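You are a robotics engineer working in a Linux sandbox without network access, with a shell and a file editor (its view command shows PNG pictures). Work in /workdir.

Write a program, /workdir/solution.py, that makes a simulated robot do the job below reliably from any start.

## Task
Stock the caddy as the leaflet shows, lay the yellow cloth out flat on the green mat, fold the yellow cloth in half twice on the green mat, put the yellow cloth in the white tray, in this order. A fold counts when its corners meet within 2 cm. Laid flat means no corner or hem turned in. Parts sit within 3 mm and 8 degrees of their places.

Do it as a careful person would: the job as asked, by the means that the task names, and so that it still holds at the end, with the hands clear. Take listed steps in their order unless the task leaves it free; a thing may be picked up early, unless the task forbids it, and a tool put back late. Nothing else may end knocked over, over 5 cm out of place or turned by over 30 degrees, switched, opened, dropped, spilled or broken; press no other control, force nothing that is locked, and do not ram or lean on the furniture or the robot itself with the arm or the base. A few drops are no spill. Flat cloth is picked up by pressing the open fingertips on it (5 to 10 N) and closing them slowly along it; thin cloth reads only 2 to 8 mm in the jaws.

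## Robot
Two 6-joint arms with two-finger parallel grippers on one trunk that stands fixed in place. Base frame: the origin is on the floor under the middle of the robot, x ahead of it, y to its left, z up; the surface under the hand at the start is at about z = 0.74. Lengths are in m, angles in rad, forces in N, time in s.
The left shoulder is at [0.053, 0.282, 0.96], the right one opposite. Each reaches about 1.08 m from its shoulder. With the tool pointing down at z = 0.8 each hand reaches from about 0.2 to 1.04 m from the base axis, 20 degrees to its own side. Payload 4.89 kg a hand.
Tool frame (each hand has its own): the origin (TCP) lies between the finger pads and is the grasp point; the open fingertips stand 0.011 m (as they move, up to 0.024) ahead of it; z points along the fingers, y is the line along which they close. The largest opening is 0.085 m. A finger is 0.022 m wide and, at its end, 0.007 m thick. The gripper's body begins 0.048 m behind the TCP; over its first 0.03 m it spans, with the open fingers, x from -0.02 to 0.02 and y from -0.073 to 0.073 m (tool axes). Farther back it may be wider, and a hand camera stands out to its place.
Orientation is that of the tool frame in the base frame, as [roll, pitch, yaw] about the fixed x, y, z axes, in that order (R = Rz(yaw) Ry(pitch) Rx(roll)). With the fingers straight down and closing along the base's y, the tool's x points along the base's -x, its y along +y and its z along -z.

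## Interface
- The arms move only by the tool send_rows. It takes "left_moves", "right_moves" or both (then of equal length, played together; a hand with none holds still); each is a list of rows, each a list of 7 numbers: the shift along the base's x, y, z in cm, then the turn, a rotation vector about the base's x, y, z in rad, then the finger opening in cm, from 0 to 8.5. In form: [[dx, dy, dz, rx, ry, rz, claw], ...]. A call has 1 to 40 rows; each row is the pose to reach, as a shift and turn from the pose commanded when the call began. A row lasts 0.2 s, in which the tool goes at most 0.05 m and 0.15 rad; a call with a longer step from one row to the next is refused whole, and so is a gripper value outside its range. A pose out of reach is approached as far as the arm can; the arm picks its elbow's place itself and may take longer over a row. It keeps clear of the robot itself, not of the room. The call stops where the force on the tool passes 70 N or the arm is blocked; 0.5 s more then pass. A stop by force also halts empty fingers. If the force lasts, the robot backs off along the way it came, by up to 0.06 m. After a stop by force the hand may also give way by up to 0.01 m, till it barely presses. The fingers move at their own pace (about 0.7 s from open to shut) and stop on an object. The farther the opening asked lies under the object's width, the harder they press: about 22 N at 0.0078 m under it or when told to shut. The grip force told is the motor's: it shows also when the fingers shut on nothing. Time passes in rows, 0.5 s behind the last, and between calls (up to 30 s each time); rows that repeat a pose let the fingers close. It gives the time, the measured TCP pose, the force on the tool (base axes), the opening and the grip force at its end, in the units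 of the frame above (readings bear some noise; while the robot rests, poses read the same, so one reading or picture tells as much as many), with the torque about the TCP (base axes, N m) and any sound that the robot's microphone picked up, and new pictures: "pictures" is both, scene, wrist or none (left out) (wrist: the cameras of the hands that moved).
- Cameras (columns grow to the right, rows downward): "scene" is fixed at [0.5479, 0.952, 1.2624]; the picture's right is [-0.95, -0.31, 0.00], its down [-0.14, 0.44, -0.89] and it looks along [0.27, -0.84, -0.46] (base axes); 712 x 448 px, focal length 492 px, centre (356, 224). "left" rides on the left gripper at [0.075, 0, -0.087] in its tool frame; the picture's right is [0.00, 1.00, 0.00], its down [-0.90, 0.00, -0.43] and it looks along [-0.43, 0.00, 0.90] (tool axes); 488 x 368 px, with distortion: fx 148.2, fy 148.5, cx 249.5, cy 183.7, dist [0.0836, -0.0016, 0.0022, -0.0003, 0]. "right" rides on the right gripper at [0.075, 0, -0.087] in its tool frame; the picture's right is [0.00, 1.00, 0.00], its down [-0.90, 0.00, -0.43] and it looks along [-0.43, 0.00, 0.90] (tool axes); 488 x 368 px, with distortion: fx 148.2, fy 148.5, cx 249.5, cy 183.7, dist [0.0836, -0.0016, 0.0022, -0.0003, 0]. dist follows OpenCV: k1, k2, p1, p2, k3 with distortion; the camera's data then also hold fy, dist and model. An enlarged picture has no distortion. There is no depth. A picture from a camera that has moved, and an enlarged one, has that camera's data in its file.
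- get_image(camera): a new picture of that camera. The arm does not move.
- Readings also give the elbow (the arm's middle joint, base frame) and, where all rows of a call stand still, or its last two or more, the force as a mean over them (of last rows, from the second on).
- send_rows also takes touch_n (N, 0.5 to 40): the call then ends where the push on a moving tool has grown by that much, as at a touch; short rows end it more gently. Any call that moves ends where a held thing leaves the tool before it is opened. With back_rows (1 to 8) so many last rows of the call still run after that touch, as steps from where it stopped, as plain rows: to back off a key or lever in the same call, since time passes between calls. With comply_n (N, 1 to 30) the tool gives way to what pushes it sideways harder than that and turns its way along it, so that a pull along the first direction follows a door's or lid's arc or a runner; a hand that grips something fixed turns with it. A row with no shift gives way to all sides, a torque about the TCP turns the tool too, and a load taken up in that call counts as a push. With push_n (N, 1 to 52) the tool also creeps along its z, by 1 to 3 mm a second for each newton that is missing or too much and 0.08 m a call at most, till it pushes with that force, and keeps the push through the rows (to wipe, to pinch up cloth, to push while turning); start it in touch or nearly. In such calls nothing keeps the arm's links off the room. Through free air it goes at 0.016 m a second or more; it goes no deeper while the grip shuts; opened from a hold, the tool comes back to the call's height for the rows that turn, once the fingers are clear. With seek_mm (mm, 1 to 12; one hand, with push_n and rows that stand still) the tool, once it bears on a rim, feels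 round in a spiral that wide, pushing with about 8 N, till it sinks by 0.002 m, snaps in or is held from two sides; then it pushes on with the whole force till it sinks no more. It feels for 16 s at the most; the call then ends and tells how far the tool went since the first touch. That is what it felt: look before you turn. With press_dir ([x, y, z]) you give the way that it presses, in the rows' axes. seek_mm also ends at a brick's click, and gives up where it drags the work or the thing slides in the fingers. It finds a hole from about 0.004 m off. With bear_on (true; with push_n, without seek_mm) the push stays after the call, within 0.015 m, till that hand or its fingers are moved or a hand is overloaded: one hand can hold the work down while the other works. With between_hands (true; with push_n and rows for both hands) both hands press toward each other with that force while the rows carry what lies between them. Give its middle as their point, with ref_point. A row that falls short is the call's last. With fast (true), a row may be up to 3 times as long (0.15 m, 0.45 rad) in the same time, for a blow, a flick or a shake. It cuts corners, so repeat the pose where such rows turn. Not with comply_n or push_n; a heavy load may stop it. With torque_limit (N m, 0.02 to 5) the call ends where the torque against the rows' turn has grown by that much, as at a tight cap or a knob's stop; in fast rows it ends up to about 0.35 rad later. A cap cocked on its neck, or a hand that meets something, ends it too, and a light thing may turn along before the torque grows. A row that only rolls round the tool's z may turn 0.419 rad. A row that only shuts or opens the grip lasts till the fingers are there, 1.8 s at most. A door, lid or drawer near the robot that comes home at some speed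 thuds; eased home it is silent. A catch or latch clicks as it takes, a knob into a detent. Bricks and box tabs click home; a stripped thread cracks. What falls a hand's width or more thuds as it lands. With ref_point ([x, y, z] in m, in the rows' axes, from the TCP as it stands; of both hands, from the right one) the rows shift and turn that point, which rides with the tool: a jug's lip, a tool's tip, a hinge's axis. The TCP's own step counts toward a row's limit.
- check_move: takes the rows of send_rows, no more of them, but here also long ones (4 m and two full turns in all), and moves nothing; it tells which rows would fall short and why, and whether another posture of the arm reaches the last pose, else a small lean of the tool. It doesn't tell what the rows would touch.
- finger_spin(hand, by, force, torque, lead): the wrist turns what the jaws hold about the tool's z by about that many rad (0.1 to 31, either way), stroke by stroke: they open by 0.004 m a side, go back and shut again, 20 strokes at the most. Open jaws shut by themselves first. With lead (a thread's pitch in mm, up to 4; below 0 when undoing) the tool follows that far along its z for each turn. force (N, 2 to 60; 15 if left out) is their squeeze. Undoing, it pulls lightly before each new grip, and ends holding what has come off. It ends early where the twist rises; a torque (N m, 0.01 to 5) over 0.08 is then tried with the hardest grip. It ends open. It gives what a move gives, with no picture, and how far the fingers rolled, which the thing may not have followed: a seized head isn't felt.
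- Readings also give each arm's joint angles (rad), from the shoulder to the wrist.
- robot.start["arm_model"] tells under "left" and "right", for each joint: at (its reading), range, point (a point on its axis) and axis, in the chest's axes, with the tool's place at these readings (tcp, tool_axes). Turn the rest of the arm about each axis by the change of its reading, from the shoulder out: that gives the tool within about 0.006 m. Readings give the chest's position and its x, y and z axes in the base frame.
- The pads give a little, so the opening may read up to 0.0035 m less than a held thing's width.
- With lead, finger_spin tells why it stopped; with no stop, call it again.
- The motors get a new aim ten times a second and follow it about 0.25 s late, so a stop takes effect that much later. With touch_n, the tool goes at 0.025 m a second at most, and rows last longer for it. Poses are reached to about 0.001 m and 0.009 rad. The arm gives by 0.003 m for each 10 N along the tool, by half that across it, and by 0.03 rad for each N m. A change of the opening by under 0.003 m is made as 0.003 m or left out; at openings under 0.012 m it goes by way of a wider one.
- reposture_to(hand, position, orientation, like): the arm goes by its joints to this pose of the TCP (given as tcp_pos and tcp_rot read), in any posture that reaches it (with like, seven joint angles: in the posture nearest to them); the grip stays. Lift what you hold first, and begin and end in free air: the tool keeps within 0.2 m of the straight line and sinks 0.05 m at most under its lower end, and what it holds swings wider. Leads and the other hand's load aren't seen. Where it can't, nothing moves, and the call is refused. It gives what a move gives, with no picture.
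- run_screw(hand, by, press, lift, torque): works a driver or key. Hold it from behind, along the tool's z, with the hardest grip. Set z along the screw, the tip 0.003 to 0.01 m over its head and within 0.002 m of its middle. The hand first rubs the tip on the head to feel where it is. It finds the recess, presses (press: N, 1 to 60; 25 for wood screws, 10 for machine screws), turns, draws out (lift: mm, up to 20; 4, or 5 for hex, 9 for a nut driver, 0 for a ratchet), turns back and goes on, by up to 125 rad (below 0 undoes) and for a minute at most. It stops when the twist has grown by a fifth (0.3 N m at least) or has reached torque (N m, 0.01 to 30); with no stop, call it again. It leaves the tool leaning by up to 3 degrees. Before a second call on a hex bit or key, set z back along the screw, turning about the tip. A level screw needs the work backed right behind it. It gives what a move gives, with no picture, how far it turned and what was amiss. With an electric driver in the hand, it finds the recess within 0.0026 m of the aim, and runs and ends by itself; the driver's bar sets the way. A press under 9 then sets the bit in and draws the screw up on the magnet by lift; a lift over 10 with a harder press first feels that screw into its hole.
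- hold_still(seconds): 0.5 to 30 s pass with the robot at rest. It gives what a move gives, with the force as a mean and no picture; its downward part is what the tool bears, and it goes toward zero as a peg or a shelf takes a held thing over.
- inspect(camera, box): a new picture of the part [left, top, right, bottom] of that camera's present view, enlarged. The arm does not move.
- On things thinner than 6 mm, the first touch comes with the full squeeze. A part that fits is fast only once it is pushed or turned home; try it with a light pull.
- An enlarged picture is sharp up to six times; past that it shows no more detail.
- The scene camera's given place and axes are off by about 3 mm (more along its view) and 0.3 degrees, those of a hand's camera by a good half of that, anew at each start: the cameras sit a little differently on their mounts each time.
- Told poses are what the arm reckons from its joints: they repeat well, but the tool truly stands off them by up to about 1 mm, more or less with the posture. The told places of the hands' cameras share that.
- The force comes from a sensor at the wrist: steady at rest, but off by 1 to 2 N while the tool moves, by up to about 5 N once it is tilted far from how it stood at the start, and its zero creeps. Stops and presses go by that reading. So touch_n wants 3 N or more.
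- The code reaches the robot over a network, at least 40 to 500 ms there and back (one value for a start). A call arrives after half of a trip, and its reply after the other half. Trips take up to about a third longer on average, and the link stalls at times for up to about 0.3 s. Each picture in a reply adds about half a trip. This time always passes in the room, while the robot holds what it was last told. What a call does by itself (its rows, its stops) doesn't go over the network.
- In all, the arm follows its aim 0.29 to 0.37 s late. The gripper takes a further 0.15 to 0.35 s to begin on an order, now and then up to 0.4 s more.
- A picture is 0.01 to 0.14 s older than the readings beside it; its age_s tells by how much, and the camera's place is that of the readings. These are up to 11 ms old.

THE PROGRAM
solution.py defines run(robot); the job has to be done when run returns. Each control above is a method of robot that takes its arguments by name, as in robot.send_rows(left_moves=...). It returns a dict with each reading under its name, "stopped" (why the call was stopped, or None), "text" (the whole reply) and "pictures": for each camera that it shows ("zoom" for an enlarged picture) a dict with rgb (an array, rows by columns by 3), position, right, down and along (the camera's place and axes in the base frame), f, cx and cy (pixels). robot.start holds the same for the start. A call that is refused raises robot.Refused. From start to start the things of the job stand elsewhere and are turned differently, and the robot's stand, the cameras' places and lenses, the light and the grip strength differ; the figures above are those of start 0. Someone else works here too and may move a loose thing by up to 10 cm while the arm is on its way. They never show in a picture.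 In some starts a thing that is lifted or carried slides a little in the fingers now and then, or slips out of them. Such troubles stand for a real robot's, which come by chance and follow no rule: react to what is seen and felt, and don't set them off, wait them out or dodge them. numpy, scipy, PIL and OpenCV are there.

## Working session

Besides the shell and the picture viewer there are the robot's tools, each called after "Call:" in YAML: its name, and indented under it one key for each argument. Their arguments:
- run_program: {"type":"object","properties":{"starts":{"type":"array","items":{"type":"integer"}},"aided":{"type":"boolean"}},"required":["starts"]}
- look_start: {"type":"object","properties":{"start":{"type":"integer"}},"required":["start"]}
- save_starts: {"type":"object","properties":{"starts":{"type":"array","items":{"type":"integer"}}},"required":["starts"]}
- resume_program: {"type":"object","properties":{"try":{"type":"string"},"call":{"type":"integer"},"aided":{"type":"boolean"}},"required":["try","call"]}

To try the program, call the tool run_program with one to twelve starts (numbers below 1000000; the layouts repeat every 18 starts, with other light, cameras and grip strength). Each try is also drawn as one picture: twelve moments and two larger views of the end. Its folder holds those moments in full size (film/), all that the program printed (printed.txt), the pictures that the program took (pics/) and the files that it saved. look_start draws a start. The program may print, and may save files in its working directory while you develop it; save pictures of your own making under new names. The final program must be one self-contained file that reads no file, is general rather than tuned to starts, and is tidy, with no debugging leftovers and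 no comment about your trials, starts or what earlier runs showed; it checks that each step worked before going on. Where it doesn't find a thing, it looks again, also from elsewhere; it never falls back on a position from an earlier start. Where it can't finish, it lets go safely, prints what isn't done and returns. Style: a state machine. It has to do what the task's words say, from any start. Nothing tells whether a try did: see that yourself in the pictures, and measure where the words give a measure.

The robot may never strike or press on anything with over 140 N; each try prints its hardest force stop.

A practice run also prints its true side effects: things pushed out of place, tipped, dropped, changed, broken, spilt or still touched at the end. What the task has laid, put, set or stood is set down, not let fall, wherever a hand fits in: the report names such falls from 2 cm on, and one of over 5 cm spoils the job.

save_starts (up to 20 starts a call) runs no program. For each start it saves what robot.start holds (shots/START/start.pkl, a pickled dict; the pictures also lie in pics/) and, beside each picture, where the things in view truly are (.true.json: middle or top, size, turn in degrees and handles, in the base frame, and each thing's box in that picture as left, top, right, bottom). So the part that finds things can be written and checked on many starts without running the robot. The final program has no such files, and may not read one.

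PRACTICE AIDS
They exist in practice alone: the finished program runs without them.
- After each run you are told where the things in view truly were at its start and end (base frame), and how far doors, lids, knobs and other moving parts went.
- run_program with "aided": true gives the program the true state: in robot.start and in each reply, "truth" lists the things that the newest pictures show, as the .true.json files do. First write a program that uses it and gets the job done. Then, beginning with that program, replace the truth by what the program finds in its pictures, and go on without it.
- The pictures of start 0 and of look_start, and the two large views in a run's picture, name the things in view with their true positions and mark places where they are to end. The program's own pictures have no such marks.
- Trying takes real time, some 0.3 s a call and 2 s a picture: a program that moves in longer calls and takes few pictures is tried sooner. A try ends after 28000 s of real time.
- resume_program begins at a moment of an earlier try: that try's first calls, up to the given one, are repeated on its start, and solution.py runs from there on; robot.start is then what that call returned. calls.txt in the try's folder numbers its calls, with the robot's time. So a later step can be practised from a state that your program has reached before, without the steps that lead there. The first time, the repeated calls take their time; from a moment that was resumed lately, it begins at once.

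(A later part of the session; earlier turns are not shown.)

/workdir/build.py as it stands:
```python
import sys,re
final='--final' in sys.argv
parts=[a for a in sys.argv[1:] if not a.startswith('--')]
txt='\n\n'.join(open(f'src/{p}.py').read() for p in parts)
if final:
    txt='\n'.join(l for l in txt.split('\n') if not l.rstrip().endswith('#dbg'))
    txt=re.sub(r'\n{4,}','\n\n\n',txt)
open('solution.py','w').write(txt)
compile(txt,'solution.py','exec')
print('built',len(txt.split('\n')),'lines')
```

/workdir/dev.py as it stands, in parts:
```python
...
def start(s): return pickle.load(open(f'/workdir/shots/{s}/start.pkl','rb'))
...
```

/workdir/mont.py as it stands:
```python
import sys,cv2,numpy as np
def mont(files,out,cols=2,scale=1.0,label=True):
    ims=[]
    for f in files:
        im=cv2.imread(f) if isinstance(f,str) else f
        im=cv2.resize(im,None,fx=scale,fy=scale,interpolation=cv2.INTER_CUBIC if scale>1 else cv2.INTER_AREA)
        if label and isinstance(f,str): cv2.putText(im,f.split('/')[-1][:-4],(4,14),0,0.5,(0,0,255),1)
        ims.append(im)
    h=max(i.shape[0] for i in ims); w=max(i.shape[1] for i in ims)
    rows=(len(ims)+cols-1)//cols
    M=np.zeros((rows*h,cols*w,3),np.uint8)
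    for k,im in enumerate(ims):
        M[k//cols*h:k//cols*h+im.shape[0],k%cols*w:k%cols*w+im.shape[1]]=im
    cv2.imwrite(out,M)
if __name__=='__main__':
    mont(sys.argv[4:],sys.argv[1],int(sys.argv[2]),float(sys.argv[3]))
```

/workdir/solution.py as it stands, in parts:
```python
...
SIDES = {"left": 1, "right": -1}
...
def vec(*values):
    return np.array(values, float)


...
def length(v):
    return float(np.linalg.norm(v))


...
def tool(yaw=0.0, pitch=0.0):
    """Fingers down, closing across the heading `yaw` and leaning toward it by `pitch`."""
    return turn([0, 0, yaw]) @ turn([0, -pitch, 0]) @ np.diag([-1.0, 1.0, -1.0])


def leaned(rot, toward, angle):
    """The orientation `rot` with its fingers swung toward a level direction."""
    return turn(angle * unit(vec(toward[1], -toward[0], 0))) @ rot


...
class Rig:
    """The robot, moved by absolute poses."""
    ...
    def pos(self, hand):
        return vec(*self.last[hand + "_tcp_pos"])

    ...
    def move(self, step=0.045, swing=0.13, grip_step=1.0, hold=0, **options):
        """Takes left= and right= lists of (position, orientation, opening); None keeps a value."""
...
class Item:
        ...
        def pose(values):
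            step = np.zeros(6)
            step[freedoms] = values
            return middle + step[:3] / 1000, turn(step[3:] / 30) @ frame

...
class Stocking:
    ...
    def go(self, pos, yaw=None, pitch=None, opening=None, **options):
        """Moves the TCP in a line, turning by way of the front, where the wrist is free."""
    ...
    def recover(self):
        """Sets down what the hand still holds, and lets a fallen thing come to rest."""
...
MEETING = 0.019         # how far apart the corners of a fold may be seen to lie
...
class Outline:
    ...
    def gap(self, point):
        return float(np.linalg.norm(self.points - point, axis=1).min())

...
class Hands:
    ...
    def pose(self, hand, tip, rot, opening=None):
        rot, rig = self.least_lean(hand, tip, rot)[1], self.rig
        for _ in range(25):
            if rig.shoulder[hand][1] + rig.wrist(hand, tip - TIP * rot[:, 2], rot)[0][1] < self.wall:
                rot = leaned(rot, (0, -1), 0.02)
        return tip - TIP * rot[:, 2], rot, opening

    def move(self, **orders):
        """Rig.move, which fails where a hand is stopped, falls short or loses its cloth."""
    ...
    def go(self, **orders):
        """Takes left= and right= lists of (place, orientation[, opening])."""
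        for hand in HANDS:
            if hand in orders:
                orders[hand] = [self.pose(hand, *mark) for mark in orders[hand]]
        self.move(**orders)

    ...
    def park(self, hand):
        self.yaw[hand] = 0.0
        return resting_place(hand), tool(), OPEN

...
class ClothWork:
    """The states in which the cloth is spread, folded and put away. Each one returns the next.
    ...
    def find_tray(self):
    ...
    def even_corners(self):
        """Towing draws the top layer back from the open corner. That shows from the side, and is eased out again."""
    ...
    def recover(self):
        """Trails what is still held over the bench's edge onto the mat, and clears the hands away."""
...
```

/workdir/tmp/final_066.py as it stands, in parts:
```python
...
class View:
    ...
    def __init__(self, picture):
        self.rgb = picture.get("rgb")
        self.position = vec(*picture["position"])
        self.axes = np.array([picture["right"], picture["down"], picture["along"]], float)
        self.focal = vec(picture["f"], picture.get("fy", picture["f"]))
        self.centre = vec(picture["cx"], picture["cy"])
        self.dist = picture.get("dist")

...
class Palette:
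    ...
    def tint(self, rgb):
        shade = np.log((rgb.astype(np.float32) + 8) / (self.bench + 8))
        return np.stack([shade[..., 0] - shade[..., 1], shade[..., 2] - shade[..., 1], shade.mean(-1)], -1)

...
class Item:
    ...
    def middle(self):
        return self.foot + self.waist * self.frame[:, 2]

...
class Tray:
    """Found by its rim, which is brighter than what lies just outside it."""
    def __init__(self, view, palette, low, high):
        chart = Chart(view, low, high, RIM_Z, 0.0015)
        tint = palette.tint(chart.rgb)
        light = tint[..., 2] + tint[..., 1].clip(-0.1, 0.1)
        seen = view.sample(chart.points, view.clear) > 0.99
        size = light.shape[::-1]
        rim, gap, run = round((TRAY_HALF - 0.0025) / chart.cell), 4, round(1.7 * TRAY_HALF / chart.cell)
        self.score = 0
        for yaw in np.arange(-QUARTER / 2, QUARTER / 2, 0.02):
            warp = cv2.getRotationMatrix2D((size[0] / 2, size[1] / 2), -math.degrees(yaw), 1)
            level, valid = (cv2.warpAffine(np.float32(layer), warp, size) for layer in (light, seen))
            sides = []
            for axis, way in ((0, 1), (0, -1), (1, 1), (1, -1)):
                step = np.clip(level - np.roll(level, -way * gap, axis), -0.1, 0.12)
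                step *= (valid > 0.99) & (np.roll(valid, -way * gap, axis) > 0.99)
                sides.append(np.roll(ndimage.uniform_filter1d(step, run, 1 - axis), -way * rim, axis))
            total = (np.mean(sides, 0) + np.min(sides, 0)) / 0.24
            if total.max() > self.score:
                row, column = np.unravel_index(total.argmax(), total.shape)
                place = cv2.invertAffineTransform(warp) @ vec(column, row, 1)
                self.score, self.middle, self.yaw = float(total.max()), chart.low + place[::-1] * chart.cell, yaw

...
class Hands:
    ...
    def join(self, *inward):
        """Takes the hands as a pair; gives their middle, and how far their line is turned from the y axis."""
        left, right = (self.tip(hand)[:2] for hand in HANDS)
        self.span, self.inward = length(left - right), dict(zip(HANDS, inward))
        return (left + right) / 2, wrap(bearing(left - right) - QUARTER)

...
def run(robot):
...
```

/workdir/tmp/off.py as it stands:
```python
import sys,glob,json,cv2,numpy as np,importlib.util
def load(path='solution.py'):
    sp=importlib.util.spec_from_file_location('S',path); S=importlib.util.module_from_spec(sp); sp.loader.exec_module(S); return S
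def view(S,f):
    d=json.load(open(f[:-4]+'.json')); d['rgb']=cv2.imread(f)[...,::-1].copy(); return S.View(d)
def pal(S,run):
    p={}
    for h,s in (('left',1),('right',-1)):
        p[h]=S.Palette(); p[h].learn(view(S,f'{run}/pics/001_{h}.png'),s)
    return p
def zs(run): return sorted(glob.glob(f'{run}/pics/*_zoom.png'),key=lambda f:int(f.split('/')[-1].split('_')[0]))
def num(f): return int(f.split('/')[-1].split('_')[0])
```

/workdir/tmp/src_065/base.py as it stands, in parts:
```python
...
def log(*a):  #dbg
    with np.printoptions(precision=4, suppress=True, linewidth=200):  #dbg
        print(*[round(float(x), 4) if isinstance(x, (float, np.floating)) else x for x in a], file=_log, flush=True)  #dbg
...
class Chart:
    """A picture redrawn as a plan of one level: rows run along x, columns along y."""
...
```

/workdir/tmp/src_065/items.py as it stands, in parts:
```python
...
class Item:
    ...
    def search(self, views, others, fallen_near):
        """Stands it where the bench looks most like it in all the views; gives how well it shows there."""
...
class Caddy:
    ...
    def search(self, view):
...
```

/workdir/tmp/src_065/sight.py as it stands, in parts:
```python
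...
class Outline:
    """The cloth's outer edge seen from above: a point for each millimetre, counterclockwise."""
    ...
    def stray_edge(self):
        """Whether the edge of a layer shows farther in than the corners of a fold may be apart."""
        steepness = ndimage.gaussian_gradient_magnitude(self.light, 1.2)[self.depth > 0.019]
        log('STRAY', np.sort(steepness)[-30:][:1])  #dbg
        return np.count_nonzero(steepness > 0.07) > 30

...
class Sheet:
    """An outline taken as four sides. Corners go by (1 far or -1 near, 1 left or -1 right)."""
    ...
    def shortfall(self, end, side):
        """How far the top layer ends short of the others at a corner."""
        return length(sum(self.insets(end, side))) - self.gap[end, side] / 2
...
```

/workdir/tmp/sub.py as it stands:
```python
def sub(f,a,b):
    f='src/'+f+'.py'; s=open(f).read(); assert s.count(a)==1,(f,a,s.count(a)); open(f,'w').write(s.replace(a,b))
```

View /workdir/tmp/m.png

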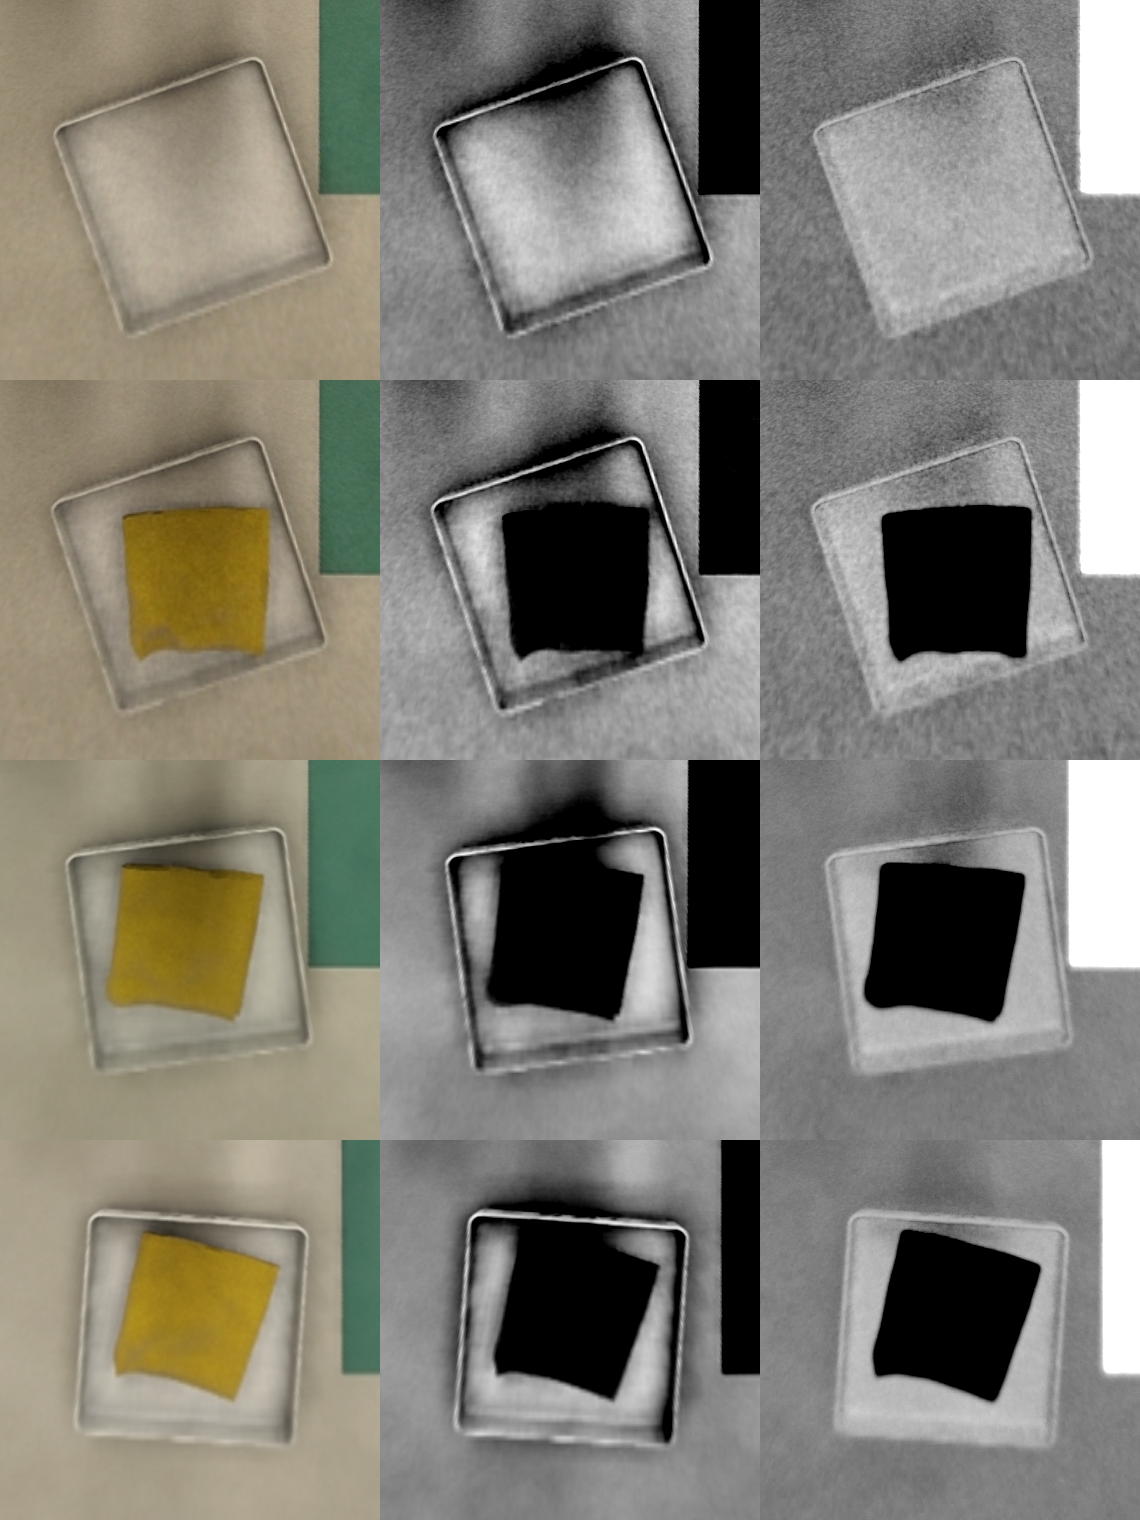

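```bash
cd /workdir && cat > tmp/an9.py <<'E'
import sys; sys.path.insert(0,'tmp'); sys.path.insert(0,'.')
from off import *
from multiprocessing import Pool
cv2.setNumThreads(1)
src=open('tmp/final_066.py').read(); old='light = tint[..., 2] + tint[..., 1].clip(-0.1, 0.1)'
V={'old':old,
 'a':'light = tint[..., 2] + 2.5 * (tint[..., 1] - tint[..., 0]).clip(-0.1, 0.15)',
 'b':'light = 0.5 * tint[..., 2] + 2.5 * (tint[..., 1] - tint[..., 0]).clip(-0.1, 0.15)'}
M={}
for k,l in V.items():
    open(f'tmp/v_{k}.py','w').write(src.replace(old,l)); M[k]=load(f'tmp/v_{k}.py')
S=M['old']
def one(run):
    P=pal(S,run); out=[]
    for f in zs(run):
        d=json.load(open(f[:-4]+'.json')); p=np.array(d['position'])
        if p[1]>-0.2 or p[0]<0.65 or not 1.06<p[2]<1.13 or d['f']>180: continue
        v=view(S,f); g=p[:2]+(0.2,0); v.clear=np.ones(v.rgb.shape[:2],np.float32); H,W=v.clear.shape; v.clear[int(.56*H):]=0
        ts=[m.Tray(v,P['right'],g-0.25,g+0.25) for m in M.values()]
        out.append(f"{run[5:8]} {run[-3:]} {num(f)} "+' | '.join(f"{t.score:.2f} {t.middle[0]*1e3:.0f} {t.middle[1]*1e3:.0f} {np.degrees(t.yaw)-90:.1f}" for t in ts))
    return '\n'.join(out)
with Pool(8) as p: print('\n'.join(p.map(one,sorted(glob.glob('runs/066_*'))+sorted(glob.glob('runs/064_*')))))
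E
timeout 120 python3 tmp/an9.py
```

```text
066 124 188 0.99 997 -414 -93.7 | 1.00 997 -414 -93.7 | 1.00 997 -414 -93.7
066 124 412 0.93 997 -414 -93.7 | 0.97 997 -414 -93.7 | 0.97 997 -414 -93.7
066 124 428 0.92 997 -414 -93.7 | 0.98 997 -414 -93.7 | 0.98 997 -414 -93.7
066 125 215 1.00 945 -342 -76.6 | 1.00 944 -344 -76.6 | 1.00 945 -342 -76.6
066 125 389 1.00 944 -343 -76.6 | 1.00 943 -343 -76.6 | 1.00 943 -343 -76.6
066 125 407 1.00 945 -343 -76.6 | 1.00 945 -343 -76.6 | 1.00 945 -343 -76.6
066 126 188 0.39 1014 -341 -69.7 | 0.57 1014 -341 -69.7 | 0.51 1014 -341 -69.7
066 126 190 0.46 1010 -333 -70.8 | 0.63 1010 -333 -70.8 | 0.58 1010 -333 -70.8
066 126 192 0.28 1013 -337 -69.7 | 0.34 1013 -337 -69.7 | 0.33 999 -342 -69.7
066 126 403 0.30 1009 -335 -69.7 | 0.49 1009 -334 -70.8 | 0.57 1009 -334 -70.8
066 126 406 0.41 1008 -333 -70.8 | 0.56 1009 -333 -70.8 | 0.52 1009 -333 -70.8
066 126 408 0.39 1012 -337 -69.7 | 0.50 1012 -337 -69.7 | 0.45 1012 -337 -69.7
066 126 424 0.28 1012 -344 -74.3 | 0.38 1011 -345 -72.0 | 0.42 1011 -345 -72.0
066 126 426 0.27 1007 -333 -68.5 | 0.34 1008 -337 -70.8 | 0.36 1008 -337 -70.8
066 126 428 0.25 820 -395 -90.3 | 0.38 1012 -347 -72.0 | 0.32 1012 -347 -72.0
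066 127 187 0.50 1062 -329 -82.3 | 0.70 1062 -329 -82.3 | 0.72 1062 -329 -82.3
066 127 390 0.54 1062 -329 -82.3 | 0.83 1062 -329 -82.3 | 0.86 1062 -329 -82.3
066 127 396 0.39 1028 -333 -82.3 | 0.63 1027 -333 -82.3 | 0.70 1027 -333 -82.3
066 127 398 0.81 1026 -332 -82.3 | 0.95 1026 -332 -82.3 | 0.96 1026 -332 -82.3
066 127 416 0.35 1026 -323 -83.4 | 0.60 1027 -333 -82.3 | 0.69 1027 -333 -82.3
066 127 418 0.40 1027 -332 -83.4 | 0.64 1027 -332 -82.3 | 0.73 1027 -332 -82.3
066 128 188 0.77 1052 -321 -54.8 | 0.83 1050 -321 -54.8 | 0.81 1050 -321 -54.8
066 128 539 0.90 1052 -321 -54.8 | 0.99 1052 -323 -54.8 | 0.98 1052 -321 -54.8
066 128 546 0.93 1024 -342 -54.8 | 1.00 1023 -341 -54.8 | 0.99 1023 -341 -54.8
066 128 562 0.90 1024 -343 -54.8 | 1.00 1024 -343 -54.8 | 0.99 1024 -343 -54.8
066 129 189 0.94 1005 -379 -88.0 | 1.00 1005 -379 -88.0 | 0.98 1005 -379 -88.0
066 129 496 0.93 1005 -379 -88.0 | 0.99 1004 -379 -88.0 | 0.98 1004 -379 -88.0
066 129 512 0.89 1006 -379 -88.0 | 0.93 1006 -379 -88.0 | 0.92 1004 -379 -89.2
066 130 189 0.97 1013 -376 -78.9 | 1.00 1013 -376 -78.9 | 1.00 1013 -376 -78.9
066 130 399 0.95 1014 -376 -78.9 | 0.98 1014 -376 -78.9 | 0.98 1014 -376 -78.9
066 130 415 0.95 1014 -376 -78.9 | 1.00 1014 -376 -78.9 | 1.00 1014 -376 -78.9
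066 131 187 0.87 1088 -367 -67.4 | 0.98 1088 -367 -67.4 | 0.97 1088 -367 -67.4
066 131 406 0.96 1089 -367 -67.4 | 1.00 1089 -367 -67.4 | 0.99 1089 -367 -67.4
066 131 412 0.92 1053 -381 -66.2 | 0.99 1053 -381 -66.2 | 0.99 1053 -381 -66.2
066 131 429 0.78 1053 -381 -67.4 | 0.93 1053 -381 -67.4 | 0.93 1053 -381 -67.4
066 132 253 1.00 1024 -370 -73.1 | 1.00 1024 -370 -73.1 | 1.00 1024 -370 -73.1
066 132 456 1.00 1024 -370 -73.1 | 1.00 1024 -370 -73.1 | 1.00 1024 -370 -73.1
066 132 473 0.97 1023 -372 -73.1 | 1.00 1023 -372 -73.1 | 1.00 1023 -372 -73.1
066 133 189 0.98 1006 -342 -83.4 | 1.00 1006 -342 -83.4 | 1.00 1006 -342 -83.4
066 133 406 0.99 1007 -343 -83.4 | 0.99 1006 -343 -83.4 | 0.99 1006 -343 -83.4
066 133 424 0.97 1006 -344 -83.4 | 1.00 1006 -344 -83.4 | 0.99 1006 -344 -83.4
066 134 189 0.98 957 -397 -89.2 | 1.00 955 -397 -89.2 | 1.00 957 -397 -89.2
066 134 578 0.92 957 -397 -89.2 | 0.97 957 -397 -89.2 | 0.98 957 -397 -89.2
066 134 594 0.96 955 -397 -89.2 | 1.00 957 -397 -89.2 | 1.00 957 -397 -89.2
066 135 189 0.90 1057 -305 -88.0 | 0.97 1057 -305 -88.0 | 0.98 1057 -305 -88.0
066 135 745 0.87 1056 -305 -88.0 | 0.97 1056 -305 -88.0 | 0.98 1056 -305 -88.0
066 135 761 0.78 1050 -308 -90.3 | 0.87 1050 -308 -90.3 | 0.90 1050 -308 -90.3
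064 112 189 0.84 1013 -375 -78.9 | 0.96 1011 -375 -78.9 | 0.94 1011 -375 -78.9
064 112 400 0.98 1012 -374 -78.9 | 1.00 1012 -374 -78.9 | 0.99 1012 -374 -78.9
064 112 416 0.91 1012 -375 -78.9 | 0.98 1012 -375 -78.9 | 0.98 1012 -375 -78.9
064 113 191 0.74 1090 -364 -67.4 | 0.85 1090 -364 -67.4 | 0.83 1090 -364 -67.4
064 113 398 0.98 1090 -365 -67.4 | 1.00 1091 -367 -67.4 | 1.00 1091 -367 -67.4
064 113 404 0.98 1056 -377 -66.2 | 1.00 1056 -377 -66.2 | 1.00 1056 -377 -66.2
064 113 420 0.89 1056 -379 -66.2 | 1.00 1056 -379 -66.2 | 0.99 1056 -379 -66.2
064 114 187 0.88 1026 -372 -73.1 | 0.99 1026 -372 -73.1 | 0.98 1026 -372 -73.1
064 114 379 0.84 1025 -372 -73.1 | 1.00 1025 -372 -73.1 | 0.99 1025 -372 -73.1
064 114 396 0.76 1025 -374 -74.3 | 0.88 1025 -374 -74.3 | 0.87 1025 -374 -74.3
064 115 188 0.99 1006 -346 -83.4 | 1.00 1006 -346 -83.4 | 1.00 1006 -346 -83.4
064 115 660 0.94 1006 -345 -83.4 | 0.97 1006 -345 -83.4 | 0.97 1006 -346 -83.4
064 115 676 0.97 1006 -346 -83.4 | 0.99 1006 -346 -83.4 | 0.99 1006 -346 -83.4
064 116 188 0.94 955 -393 -89.2 | 0.99 955 -393 -89.2 | 0.99 955 -393 -89.2
064 116 391 0.91 956 -393 -88.0 | 0.98 956 -393 -88.0 | 0.97 956 -393 -88.0
064 116 408 0.89 954 -392 -89.2 | 0.97 956 -392 -89.2 | 0.97 956 -392 -89.2
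064 117 188 0.96 1055 -306 -88.0 | 1.00 1055 -306 -88.0 | 1.00 1055 -306 -88.0
064 117 381 0.99 1055 -305 -88.0 | 1.00 1055 -305 -88.0 | 1.00 1055 -305 -88.0
064 117 397 0.82 1048 -308 -89.2 | 0.99 1048 -308 -89.2 | 0.99 1048 -308 -89.2
064 118 187 0.94 982 -403 -91.5 | 0.98 982 -403 -91.5 | 0.98 982 -403 -91.5
064 118 410 0.87 980 -401 -91.5 | 0.92 980 -403 -91.5 | 0.94 980 -403 -91.5
064 118 427 0.84 981 -402 -91.5 | 0.95 981 -402 -91.5 | 0.96 981 -402 -91.5
064 119 191 0.97 975 -361 -105.2 | 1.00 975 -361 -105.2 | 1.00 975 -361 -105.2
064 119 398 0.99 975 -361 -105.2 | 1.00 975 -361 -105.2 | 1.00 975 -361 -105.2
064 119 415 0.97 976 -361 -105.2 | 1.00 975 -360 -105.2 | 1.00 975 -360 -105.2
064 120 237 0.98 994 -362 -78.9 | 1.00 994 -362 -78.9 | 1.00 994 -362 -78.9
064 120 414 0.98 995 -364 -78.9 | 1.00 995 -364 -78.9 | 1.00 995 -364 -78.9
064 120 431 0.96 994 -363 -78.9 | 1.00 994 -363 -80.0 | 1.00 994 -363 -80.0
064 121 220 0.51 1003 -315 -107.5 | 0.75 1003 -315 -107.5 | 0.80 1003 -315 -107.5
064 121 401 0.51 1004 -315 -107.5 | 0.79 1004 -315 -107.5 | 0.84 1004 -315 -107.5
064 121 403 0.72 1004 -314 -107.5 | 0.87 1004 -314 -107.5 | 0.90 1004 -314 -107.5
064 121 420 0.23 1004 -316 -107.5 | 0.52 1004 -316 -107.5 | 0.58 1004 -316 -107.5
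064 121 422 0.48 1003 -314 -107.5 | 0.77 1003 -314 -107.5 | 0.80 1003 -314 -107.5
064 122 212 0.89 988 -387 -68.5 | 0.97 988 -387 -68.5 | 0.97 988 -387 -68.5
064 122 404 0.91 989 -387 -68.5 | 0.97 989 -387 -68.5 | 0.97 989 -387 -68.5
064 122 420 0.73 989 -387 -68.5 | 0.91 987 -387 -69.7 | 0.89 987 -387 -69.7
064 123 190 0.99 971 -360 -94.9 | 1.00 971 -360 -94.9 | 1.00 971 -360 -94.9
```

```bash
cd /workdir && timeout 20 python3 - <<'E'
import glob,re,numpy as np
rows=[]
for f in sorted(glob.glob('runs/06[0-5]_*/log.txt')):
    L=open(f).read().split('\n')
    for i,l in enumerate(L):
        if l.startswith('EVEN') and L[i-1].startswith('RES even'):
            t=max(map(int,re.search(r'\[([\d, ]+)\]',L[i-1]).group(1).split(','))); g=max(map(float,re.search(r' g\[([^\]]+)\]',l).group(1).split()))
            try: rows.append((float(l.split()[-1])*1e3,t,g,f[5:17]))
            except ValueError: pass
rows.sort(); print(len(rows)); print(' ; '.join(f'{a:.1f}->{b} g{g:.0f}' for a,b,g,_ in rows))
E
grep -n "MEETING" src/*.py | head -3
```

```text
8
9.1->12 g4 ; 10.3->12 g8 ; 11.7->11 g6 ; 12.4->12 g5 ; 13.8->14 g7 ; 15.0->16 g6 ; 16.3->19 g5 ; 16.7->19 g6
src/cloth.py:349:        if max(sheet.shortfall(1, 1), length(sheet.corner[1, 1] - lowest)) > MEETING:
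src/cloth.py:405:        if shortfall > MEETING:
src/sight.py:6:MEETING = 0.019         # how far apart the corners of a fold may be seen to lie
```

```bash
cd /workdir && python3 - <<'E'
import sys; sys.path.insert(0,'tmp')
from sub import sub
sub('sight','light = tint[..., 2] + tint[..., 1].clip(-0.1, 0.1)','light = 0.5 * tint[..., 2] + 2.5 * (tint[..., 1] - tint[..., 0]).clip(-0.1, 0.15)')
sub('sight','which is brighter than what lies just outside it','which is brighter and bluer than what lies just outside it')
sub('cloth','if tray.score > 0.4:','if tray.score > (0.25 if self.tray and length(tray.middle - guess) < 0.02 else 0.4):')
sub('cloth','np.linspace(0.0135, 0.0185, 6)','np.linspace(0.015, 0.0185, 6)')
sub('cloth','        if shortfall > MEETING:\n','        if shortfall > MEETING or max(sheet.gap.values()) > 0.015:\n')
sub('cloth','''                hands.go(**{hand: [(aside, tool()), hands.park(hand)]})
''','''                try:
                    hands.go(**{hand: [(aside, tool()), hands.park(hand)]})
                except Failure:     # the other arm may be in the way of the turn
                    aside = vec(self.edge - 0.06, SIDES[hand] * 0.3, max(rig.pos(hand)[2], 0.9))
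                    rig.move(**{hand: [(aside, None, None), hands.pose(hand, *hands.park(hand))]})
''')
sub('cloth','''        hands, rig, self.done = self.hands, self.rig, 0
''','''        if self.edge is None:
            return self.begin
        hands, rig, self.done = self.hands, self.rig, 0
''')
sub('main','PATIENCE = 1400 ','PATIENCE = 2800 ')
E
python3 build.py base colour items stock sight hands cloth main --final && awk 'length>120' solution.py; diff tmp/final_066.py solution.py
cat > tmp/t67.py <<'E'
import sys,pickle; sys.path.insert(0,'tmp'); sys.path.insert(0,'.')
from off import *
from multiprocessing import Pool
from scipy.spatial.transform import Rotation as R
cv2.setNumThreads(1)
S=load(); start=pickle.load(open(sorted(glob.glob('shots/*/start.pkl'))[0],'rb'))
class Fake:
    Refused=RuntimeError
    def __init__(s): s.start=start; s.r=dict(start); s.r['stopped']=None; s.block=0; s.n=0
    def send_rows(s,**k):
        r=dict(s.r); s.n+=1
        for h in S.HANDS:
            rows=k.get(h+'_moves')
            if not rows: continue
            a=np.vstack([np.zeros(7),rows]); assert len(rows)<=40 and np.linalg.norm(np.diff(a[:,:3],axis=0),axis=1).max()<=5
            assert max((R.from_rotvec(q[3:6])*R.from_rotvec(p[3:6]).inv()).magnitude() for p,q in zip(a,a[1:]))<=0.15
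            if h=='right' and s.block and np.linalg.norm(a[-1,3:6])>0.5: s.block-=1; continue
            r[h+'_tcp_pos']=list(np.array(r[h+'_tcp_pos'])+a[-1,:3]/100)
            r[h+'_tcp_rot']=list((R.from_rotvec(a[-1,3:6])*R.from_euler('xyz',r[h+'_tcp_rot'])).as_euler('xyz'))
            r[h+'_grip_width']=max(a[-1,6]/100,0.0015)
        s.r=r; return r
def job():
    f=Fake(); rig=S.Rig(f); j=S.ClothWork(rig); return f,rig,j
f,rig,j=job(); print('no bench yet ->',j.recover().__name__)
j.mat,j.edge,j.tray=S.vec(0.82,-0.02),0.5945,object()
rig.move(left=[(S.vec(0.91,0.13,0.83),S.tool(),0.0)],right=[(S.vec(0.55,0.1,0.88),S.leaned(S.tool(S.QUARTER),(1,0),1.45),0.02)])
f.block=1; print('blocked turn ->',j.recover().__name__,f.block,rig.pos('left').round(2),rig.pos('right').round(2),rig.grip)
T={'064':{112:(1012,-375,-79),113:(1056,-379,-66),114:(1025,-374,-74),115:(1006,-346,-83),116:(956,-392,-89),117:(1048,-308,-89),119:(975,-360,-105),120:(994,-363,-79),121:(1003,-314,-107),122:(987,-387,-69)},
 '066':{124:(997,-414,-94),127:(1027,-332,-82),128:(1024,-343,-55),129:(1005,-379,-88),130:(1014,-376,-79),131:(1053,-381,-67),132:(1023,-372,-73),133:(1006,-344,-83),134:(957,-397,-89),135:(1050,-308,-90)}}
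def one(a):
    r,s=a; run=f'runs/{r}_start{s}'; f,rig,j=job(); rig.palette=pal(S,run); t=S.Tray.__new__(S.Tray); x,y,w=T[r][s]; t.middle,t.yaw=S.vec(x,y)/1e3,np.radians(w+90)
    j.find_tray=lambda:t; j.hands.look=lambda *a:view(S,zs(run)[-2]); j.hands.ease=lambda *a:None
    try: return s,j.even_corners().__name__
    except S.Failure as e: return s,str(e)
def tray(n):
    run='runs/066_start126'; f,rig,j=job(); rig.palette=pal(S,run); j.mat=S.vec(0.82,-0.02)
    if n>200: j.tray=t=S.Tray.__new__(S.Tray); t.middle=S.vec(1.009,-0.334)
    v=view(S,f'{run}/pics/{n}_zoom.png'); v.clear=np.ones(v.rgb.shape[:2],np.float32); v.clear[int(.56*len(v.clear)):]=0
    j.hands.look=lambda *a:v; t=j.find_tray(); return n,round(t.score,2),t.middle.round(3)
with Pool(6) as p: print(p.map(one,[(r,s) for r in T for s in T[r]])); print(p.map(tray,[188,403,424,426,428]))
E
timeout 100 python3 tmp/t67.py
```

```text
built 1853 lines
1049c1049
<     """Found by its rim, which is brighter than what lies just outside it."""
---
>     """Found by its rim, which is brighter and bluer than what lies just outside it."""
1054c1054
<         light = tint[..., 2] + tint[..., 1].clip(-0.1, 0.1)
---
>         light = 0.5 * tint[..., 2] + 2.5 * (tint[..., 1] - tint[..., 0]).clip(-0.1, 0.15)
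1435c1435
<             if tray.score > 0.4:
---
>             if tray.score > (0.25 if self.tray and length(tray.middle - guess) < 0.02 else 0.4):
1768c1768
<         for allowed in (*np.linspace(0.0135, 0.0185, 6), math.inf):
---
>         for allowed in (*np.linspace(0.015, 0.0185, 6), math.inf):
1780c1780
<         if shortfall > MEETING:
---
>         if shortfall > MEETING or max(sheet.gap.values()) > 0.015:
1797a1798,1799
>         if self.edge is None:
>             return self.begin
1809c1811,1815
<                 hands.go(**{hand: [(aside, tool()), hands.park(hand)]})
---
>                 try:
>                     hands.go(**{hand: [(aside, tool()), hands.park(hand)]})
>                 except Failure:     # the other arm may be in the way of the turn
>                     aside = vec(self.edge - 0.06, SIDES[hand] * 0.3, max(rig.pos(hand)[2], 0.9))
>                     rig.move(**{hand: [(aside, None, None), hands.pose(hand, *hands.park(hand))]})
1822c1828
< PATIENCE = 1400         # seconds after which a failed step is no longer tried anew
---
> PATIENCE = 2800         # seconds after which a failed step is no longer tried anew
no bench yet -> begin
blocked turn -> pick_up 0 [0.55 0.4  1.02] [ 0.55 -0.4   1.02] {'left': np.float64(0.085), 'right': np.float64(0.085)}
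[(112, 'check_tray'), (113, 'check_tray'), (114, 'check_tray'), (115, 'check_tray'), (116, 'check_tray'), (117, 'check_tray'), (119, 'check_tray'), (120, 'check_tray'), (121, 'the corners have come apart'), (122, 'check_tray'), (124, 'check_tray'), (127, 'check_tray'), (128, 'check_tray'), (129, 'the corners have come apart'), (130, 'check_tray'), (131, 'check_tray'), (132, 'check_tray'), (133, 'check_tray'), (134, 'check_tray'), (135, 'check_tray')]
[(188, 0.56, array([ 1.011, -0.335])), (403, 0.57, array([ 1.012, -0.341])), (424, 0.51, array([ 1.01 , -0.344])), (426, 0.28, array([ 1.008, -0.333])), (428, 0.36, array([ 1.01 , -0.341]))]
```

```bash
cd /workdir && cat > tmp/an10.py <<'E'
import sys; sys.path.insert(0,'tmp'); sys.path.insert(0,'.')
from off import *
import mont
S=load(); ims=[]
for run,mid,w in (('runs/064_start121',(1.003,-0.314),-107),('runs/066_start129',(1.005,-0.379),-88)):
    P=pal(S,run); mid=S.vec(*mid)
    for f in zs(run)[-3:]:
        v=view(S,f)
        try:
            c=S.Chart(v,mid-0.14,mid+0.14,S.TRAY_Z+0.004); o=S.Outline(c,P['right']); sh=S.Sheet(o,np.radians(w+90))
            print(f,round(sh.shortfall(-1,1)*1e3,1),(sh.lengths*1e3).round(),round(sh.rough*1e3,1),np.round(np.array([*sh.gap.values()])*1e3,1), o.stray_edge())
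        except Exception as e: print(f,e)
        ims.append(cv2.resize(v.rgb[...,::-1],(488,368)))
mont.mont(ims,'tmp/m.png',3,1.0)
E
timeout 40 python3 tmp/an10.py
```

```text
runs/064_start121/pics/424_zoom.png 14.2 [151. 115. 159. 164.] 4.7 [16.2  0.7  7.3  5.5] False
runs/064_start121/pics/430_zoom.png 14.1 [152. 116. 158. 165.] 4.5 [15.2  1.7  6.3  4.5] False
runs/064_start121/pics/432_zoom.png -2.3 [154. 114. 150. 164.] 4.8 [14.2  0.8  4.6  2.1] False
runs/066_start129/pics/531_zoom.png 23.8 [143. 146. 158. 143.] 0.8 [1.3 3.2 1.9 7.8] False
runs/066_start129/pics/539_zoom.png 10.5 [161. 158. 147. 151.] 5.3 [ 1.7 21.3  5.9  2.3] False
runs/066_start129/pics/541_zoom.png 11.8 [142. 156. 155. 152.] 6.1 [ 3.4 19.5 10.3  4.9] False
```

View /workdir/tmp/m.png

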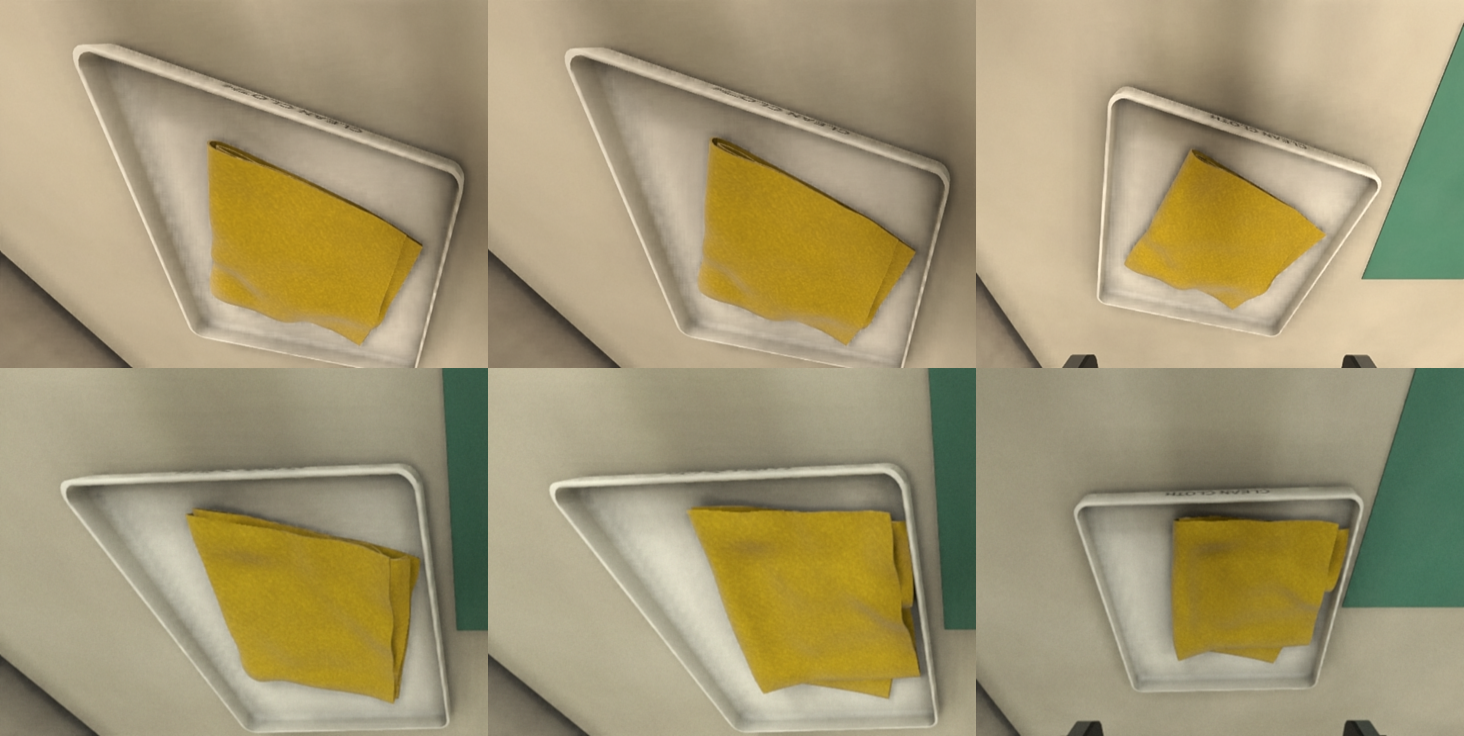

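```bash
cd /workdir && python3 - <<'E'
import sys; sys.path.insert(0,'tmp')
from sub import sub
sub('cloth','max(sheet.gap.values()) > 0.015','max(sheet.gap[-1, 1], sheet.gap[1, 1]) > 0.015')
E
python3 build.py base colour items stock sight hands cloth main --final && awk 'length>120' solution.py; timeout 100 python3 tmp/t67.py; grep -n "dbg\|pickle\|true_thing\|open(" solution.py; sed -n 1,22p solution.py; tail -n 28 solution.py; cp solution.py tmp/final_067.py
python3 - <<'E'
import numpy as np
C={124:[[0.942,-0.323,0.745],[0.943,-0.326,0.747],[0.943,-0.323,0.748],[0.942,-0.329,0.752]],127:[[0.96,-0.247,0.745],[0.962,-0.249,0.747],[0.965,-0.249,0.748],[0.958,-0.257,0.749]],128:[[0.923,-0.305,0.749],[0.927,-0.31,0.747],[0.924,-0.31,0.745],[0.927,-0.313,0.753]],129:[[0.95,-0.274,0.745],[0.947,-0.281,0.747],[0.922,-0.275,0.754],[0.917,-0.285,0.757]],130:[[0.933,-0.302,0.745],[0.936,-0.303,0.746],[0.925,-0.299,0.747],[0.923,-0.302,0.747]],131:[[0.95,-0.344,0.745],[0.95,-0.346,0.747],[0.949,-0.34,0.748],[0.95,-0.353,0.751]],132:[[0.932,-0.325,0.745],[0.935,-0.327,0.747],[0.931,-0.318,0.747],[0.933,-0.33,0.751]],133:[[0.937,-0.27,0.745],[0.939,-0.271,0.747],[0.934,-0.265,0.748],[0.933,-0.276,0.752]],134:[[0.892,-0.314,0.747],[0.892,-0.323,0.747],[0.891,-0.321,0.745],[0.891,-0.326,0.752]],135:[[1.01,-0.203,0.747],[1.007,-0.214,0.746],[1.01,-0.211,0.745],[1.004,-0.216,0.75]]}
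print({s:round(1e3*np.linalg.norm(np.array(c)[:,None]-np.array(c),axis=2).max()) for s,c in C.items()})
E
```

```text
built 1853 lines
no bench yet -> begin
blocked turn -> pick_up 0 [0.55 0.4  1.02] [ 0.55 -0.4   1.02] {'left': np.float64(0.085), 'right': np.float64(0.085)}
[(112, 'check_tray'), (113, 'check_tray'), (114, 'check_tray'), (115, 'check_tray'), (116, 'check_tray'), (117, 'check_tray'), (119, 'check_tray'), (120, 'check_tray'), (121, 'check_tray'), (122, 'check_tray'), (124, 'check_tray'), (127, 'check_tray'), (128, 'check_tray'), (129, 'the corners have come apart'), (130, 'check_tray'), (131, 'check_tray'), (132, 'check_tray'), (133, 'check_tray'), (134, 'check_tray'), (135, 'check_tray')]
[(188, 0.56, array([ 1.011, -0.335])), (403, 0.57, array([ 1.012, -0.341])), (424, 0.51, array([ 1.01 , -0.344])), (426, 0.28, array([ 1.008, -0.333])), (428, 0.36, array([ 1.01 , -0.341]))]
"""Stocks the caddy, then spreads the cloth on the mat, folds it twice and puts it in the tray.

The job is two state machines, Stocking and ClothWork. A state does one step, checks it and returns the next state;
where the check fails, the machine's recovery frees the hands and leads back to a fresh look at the bench.
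Places are in the base frame, in metres and radians.
"""
import copy
import itertools
import math

import cv2
import numpy as np
from scipy import ndimage, optimize
from scipy.spatial.transform import Rotation

HANDS = ("left", "right")
SIDES = {"left": 1, "right": -1}
TABLE_Z = 0.74
OPEN = 0.085
TIP = 0.0235            # the fingertips stand this far ahead of the TCP when nearly shut
CAMERA_IN_TOOL = np.array([0.075, 0.0, -0.087])
UP = np.array([0.0, 0.0, 1.0])

# ---------------------------------------------------------------- the job

PATIENCE = 2800         # seconds after which a failed step is no longer tried anew


def carry_out(job, refusal):
    """Runs a job's states to their end. A failed state leads to its recovery; tells whether it got there."""
    state, in_a_row, late = job.begin, 0, False
    while state:
        if in_a_row > 3 or (late and not in_a_row):
            return False
        try:
            state, in_a_row = state(), 0
        except (Failure, refusal, ValueError) as why:
            print(f"{state.__name__}: {why}")
            state, in_a_row, late = job.recover, in_a_row + 1, job.rig.last["time"] > PATIENCE
    return True


def run(robot):
    rig = Rig(robot)
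    jobs = Stocking(rig), ClothWork(rig)
    for job in jobs:
        if not carry_out(job, robot.Refused):
            print("Not done:", ", ".join(step for job in jobs for step in job.missing()))
            return
    print("All done.")
{124: 9, 127: 11, 128: 10, 129: 37, 130: 13, 131: 13, 132: 13, 133: 12, 134: 13, 135: 15}
```

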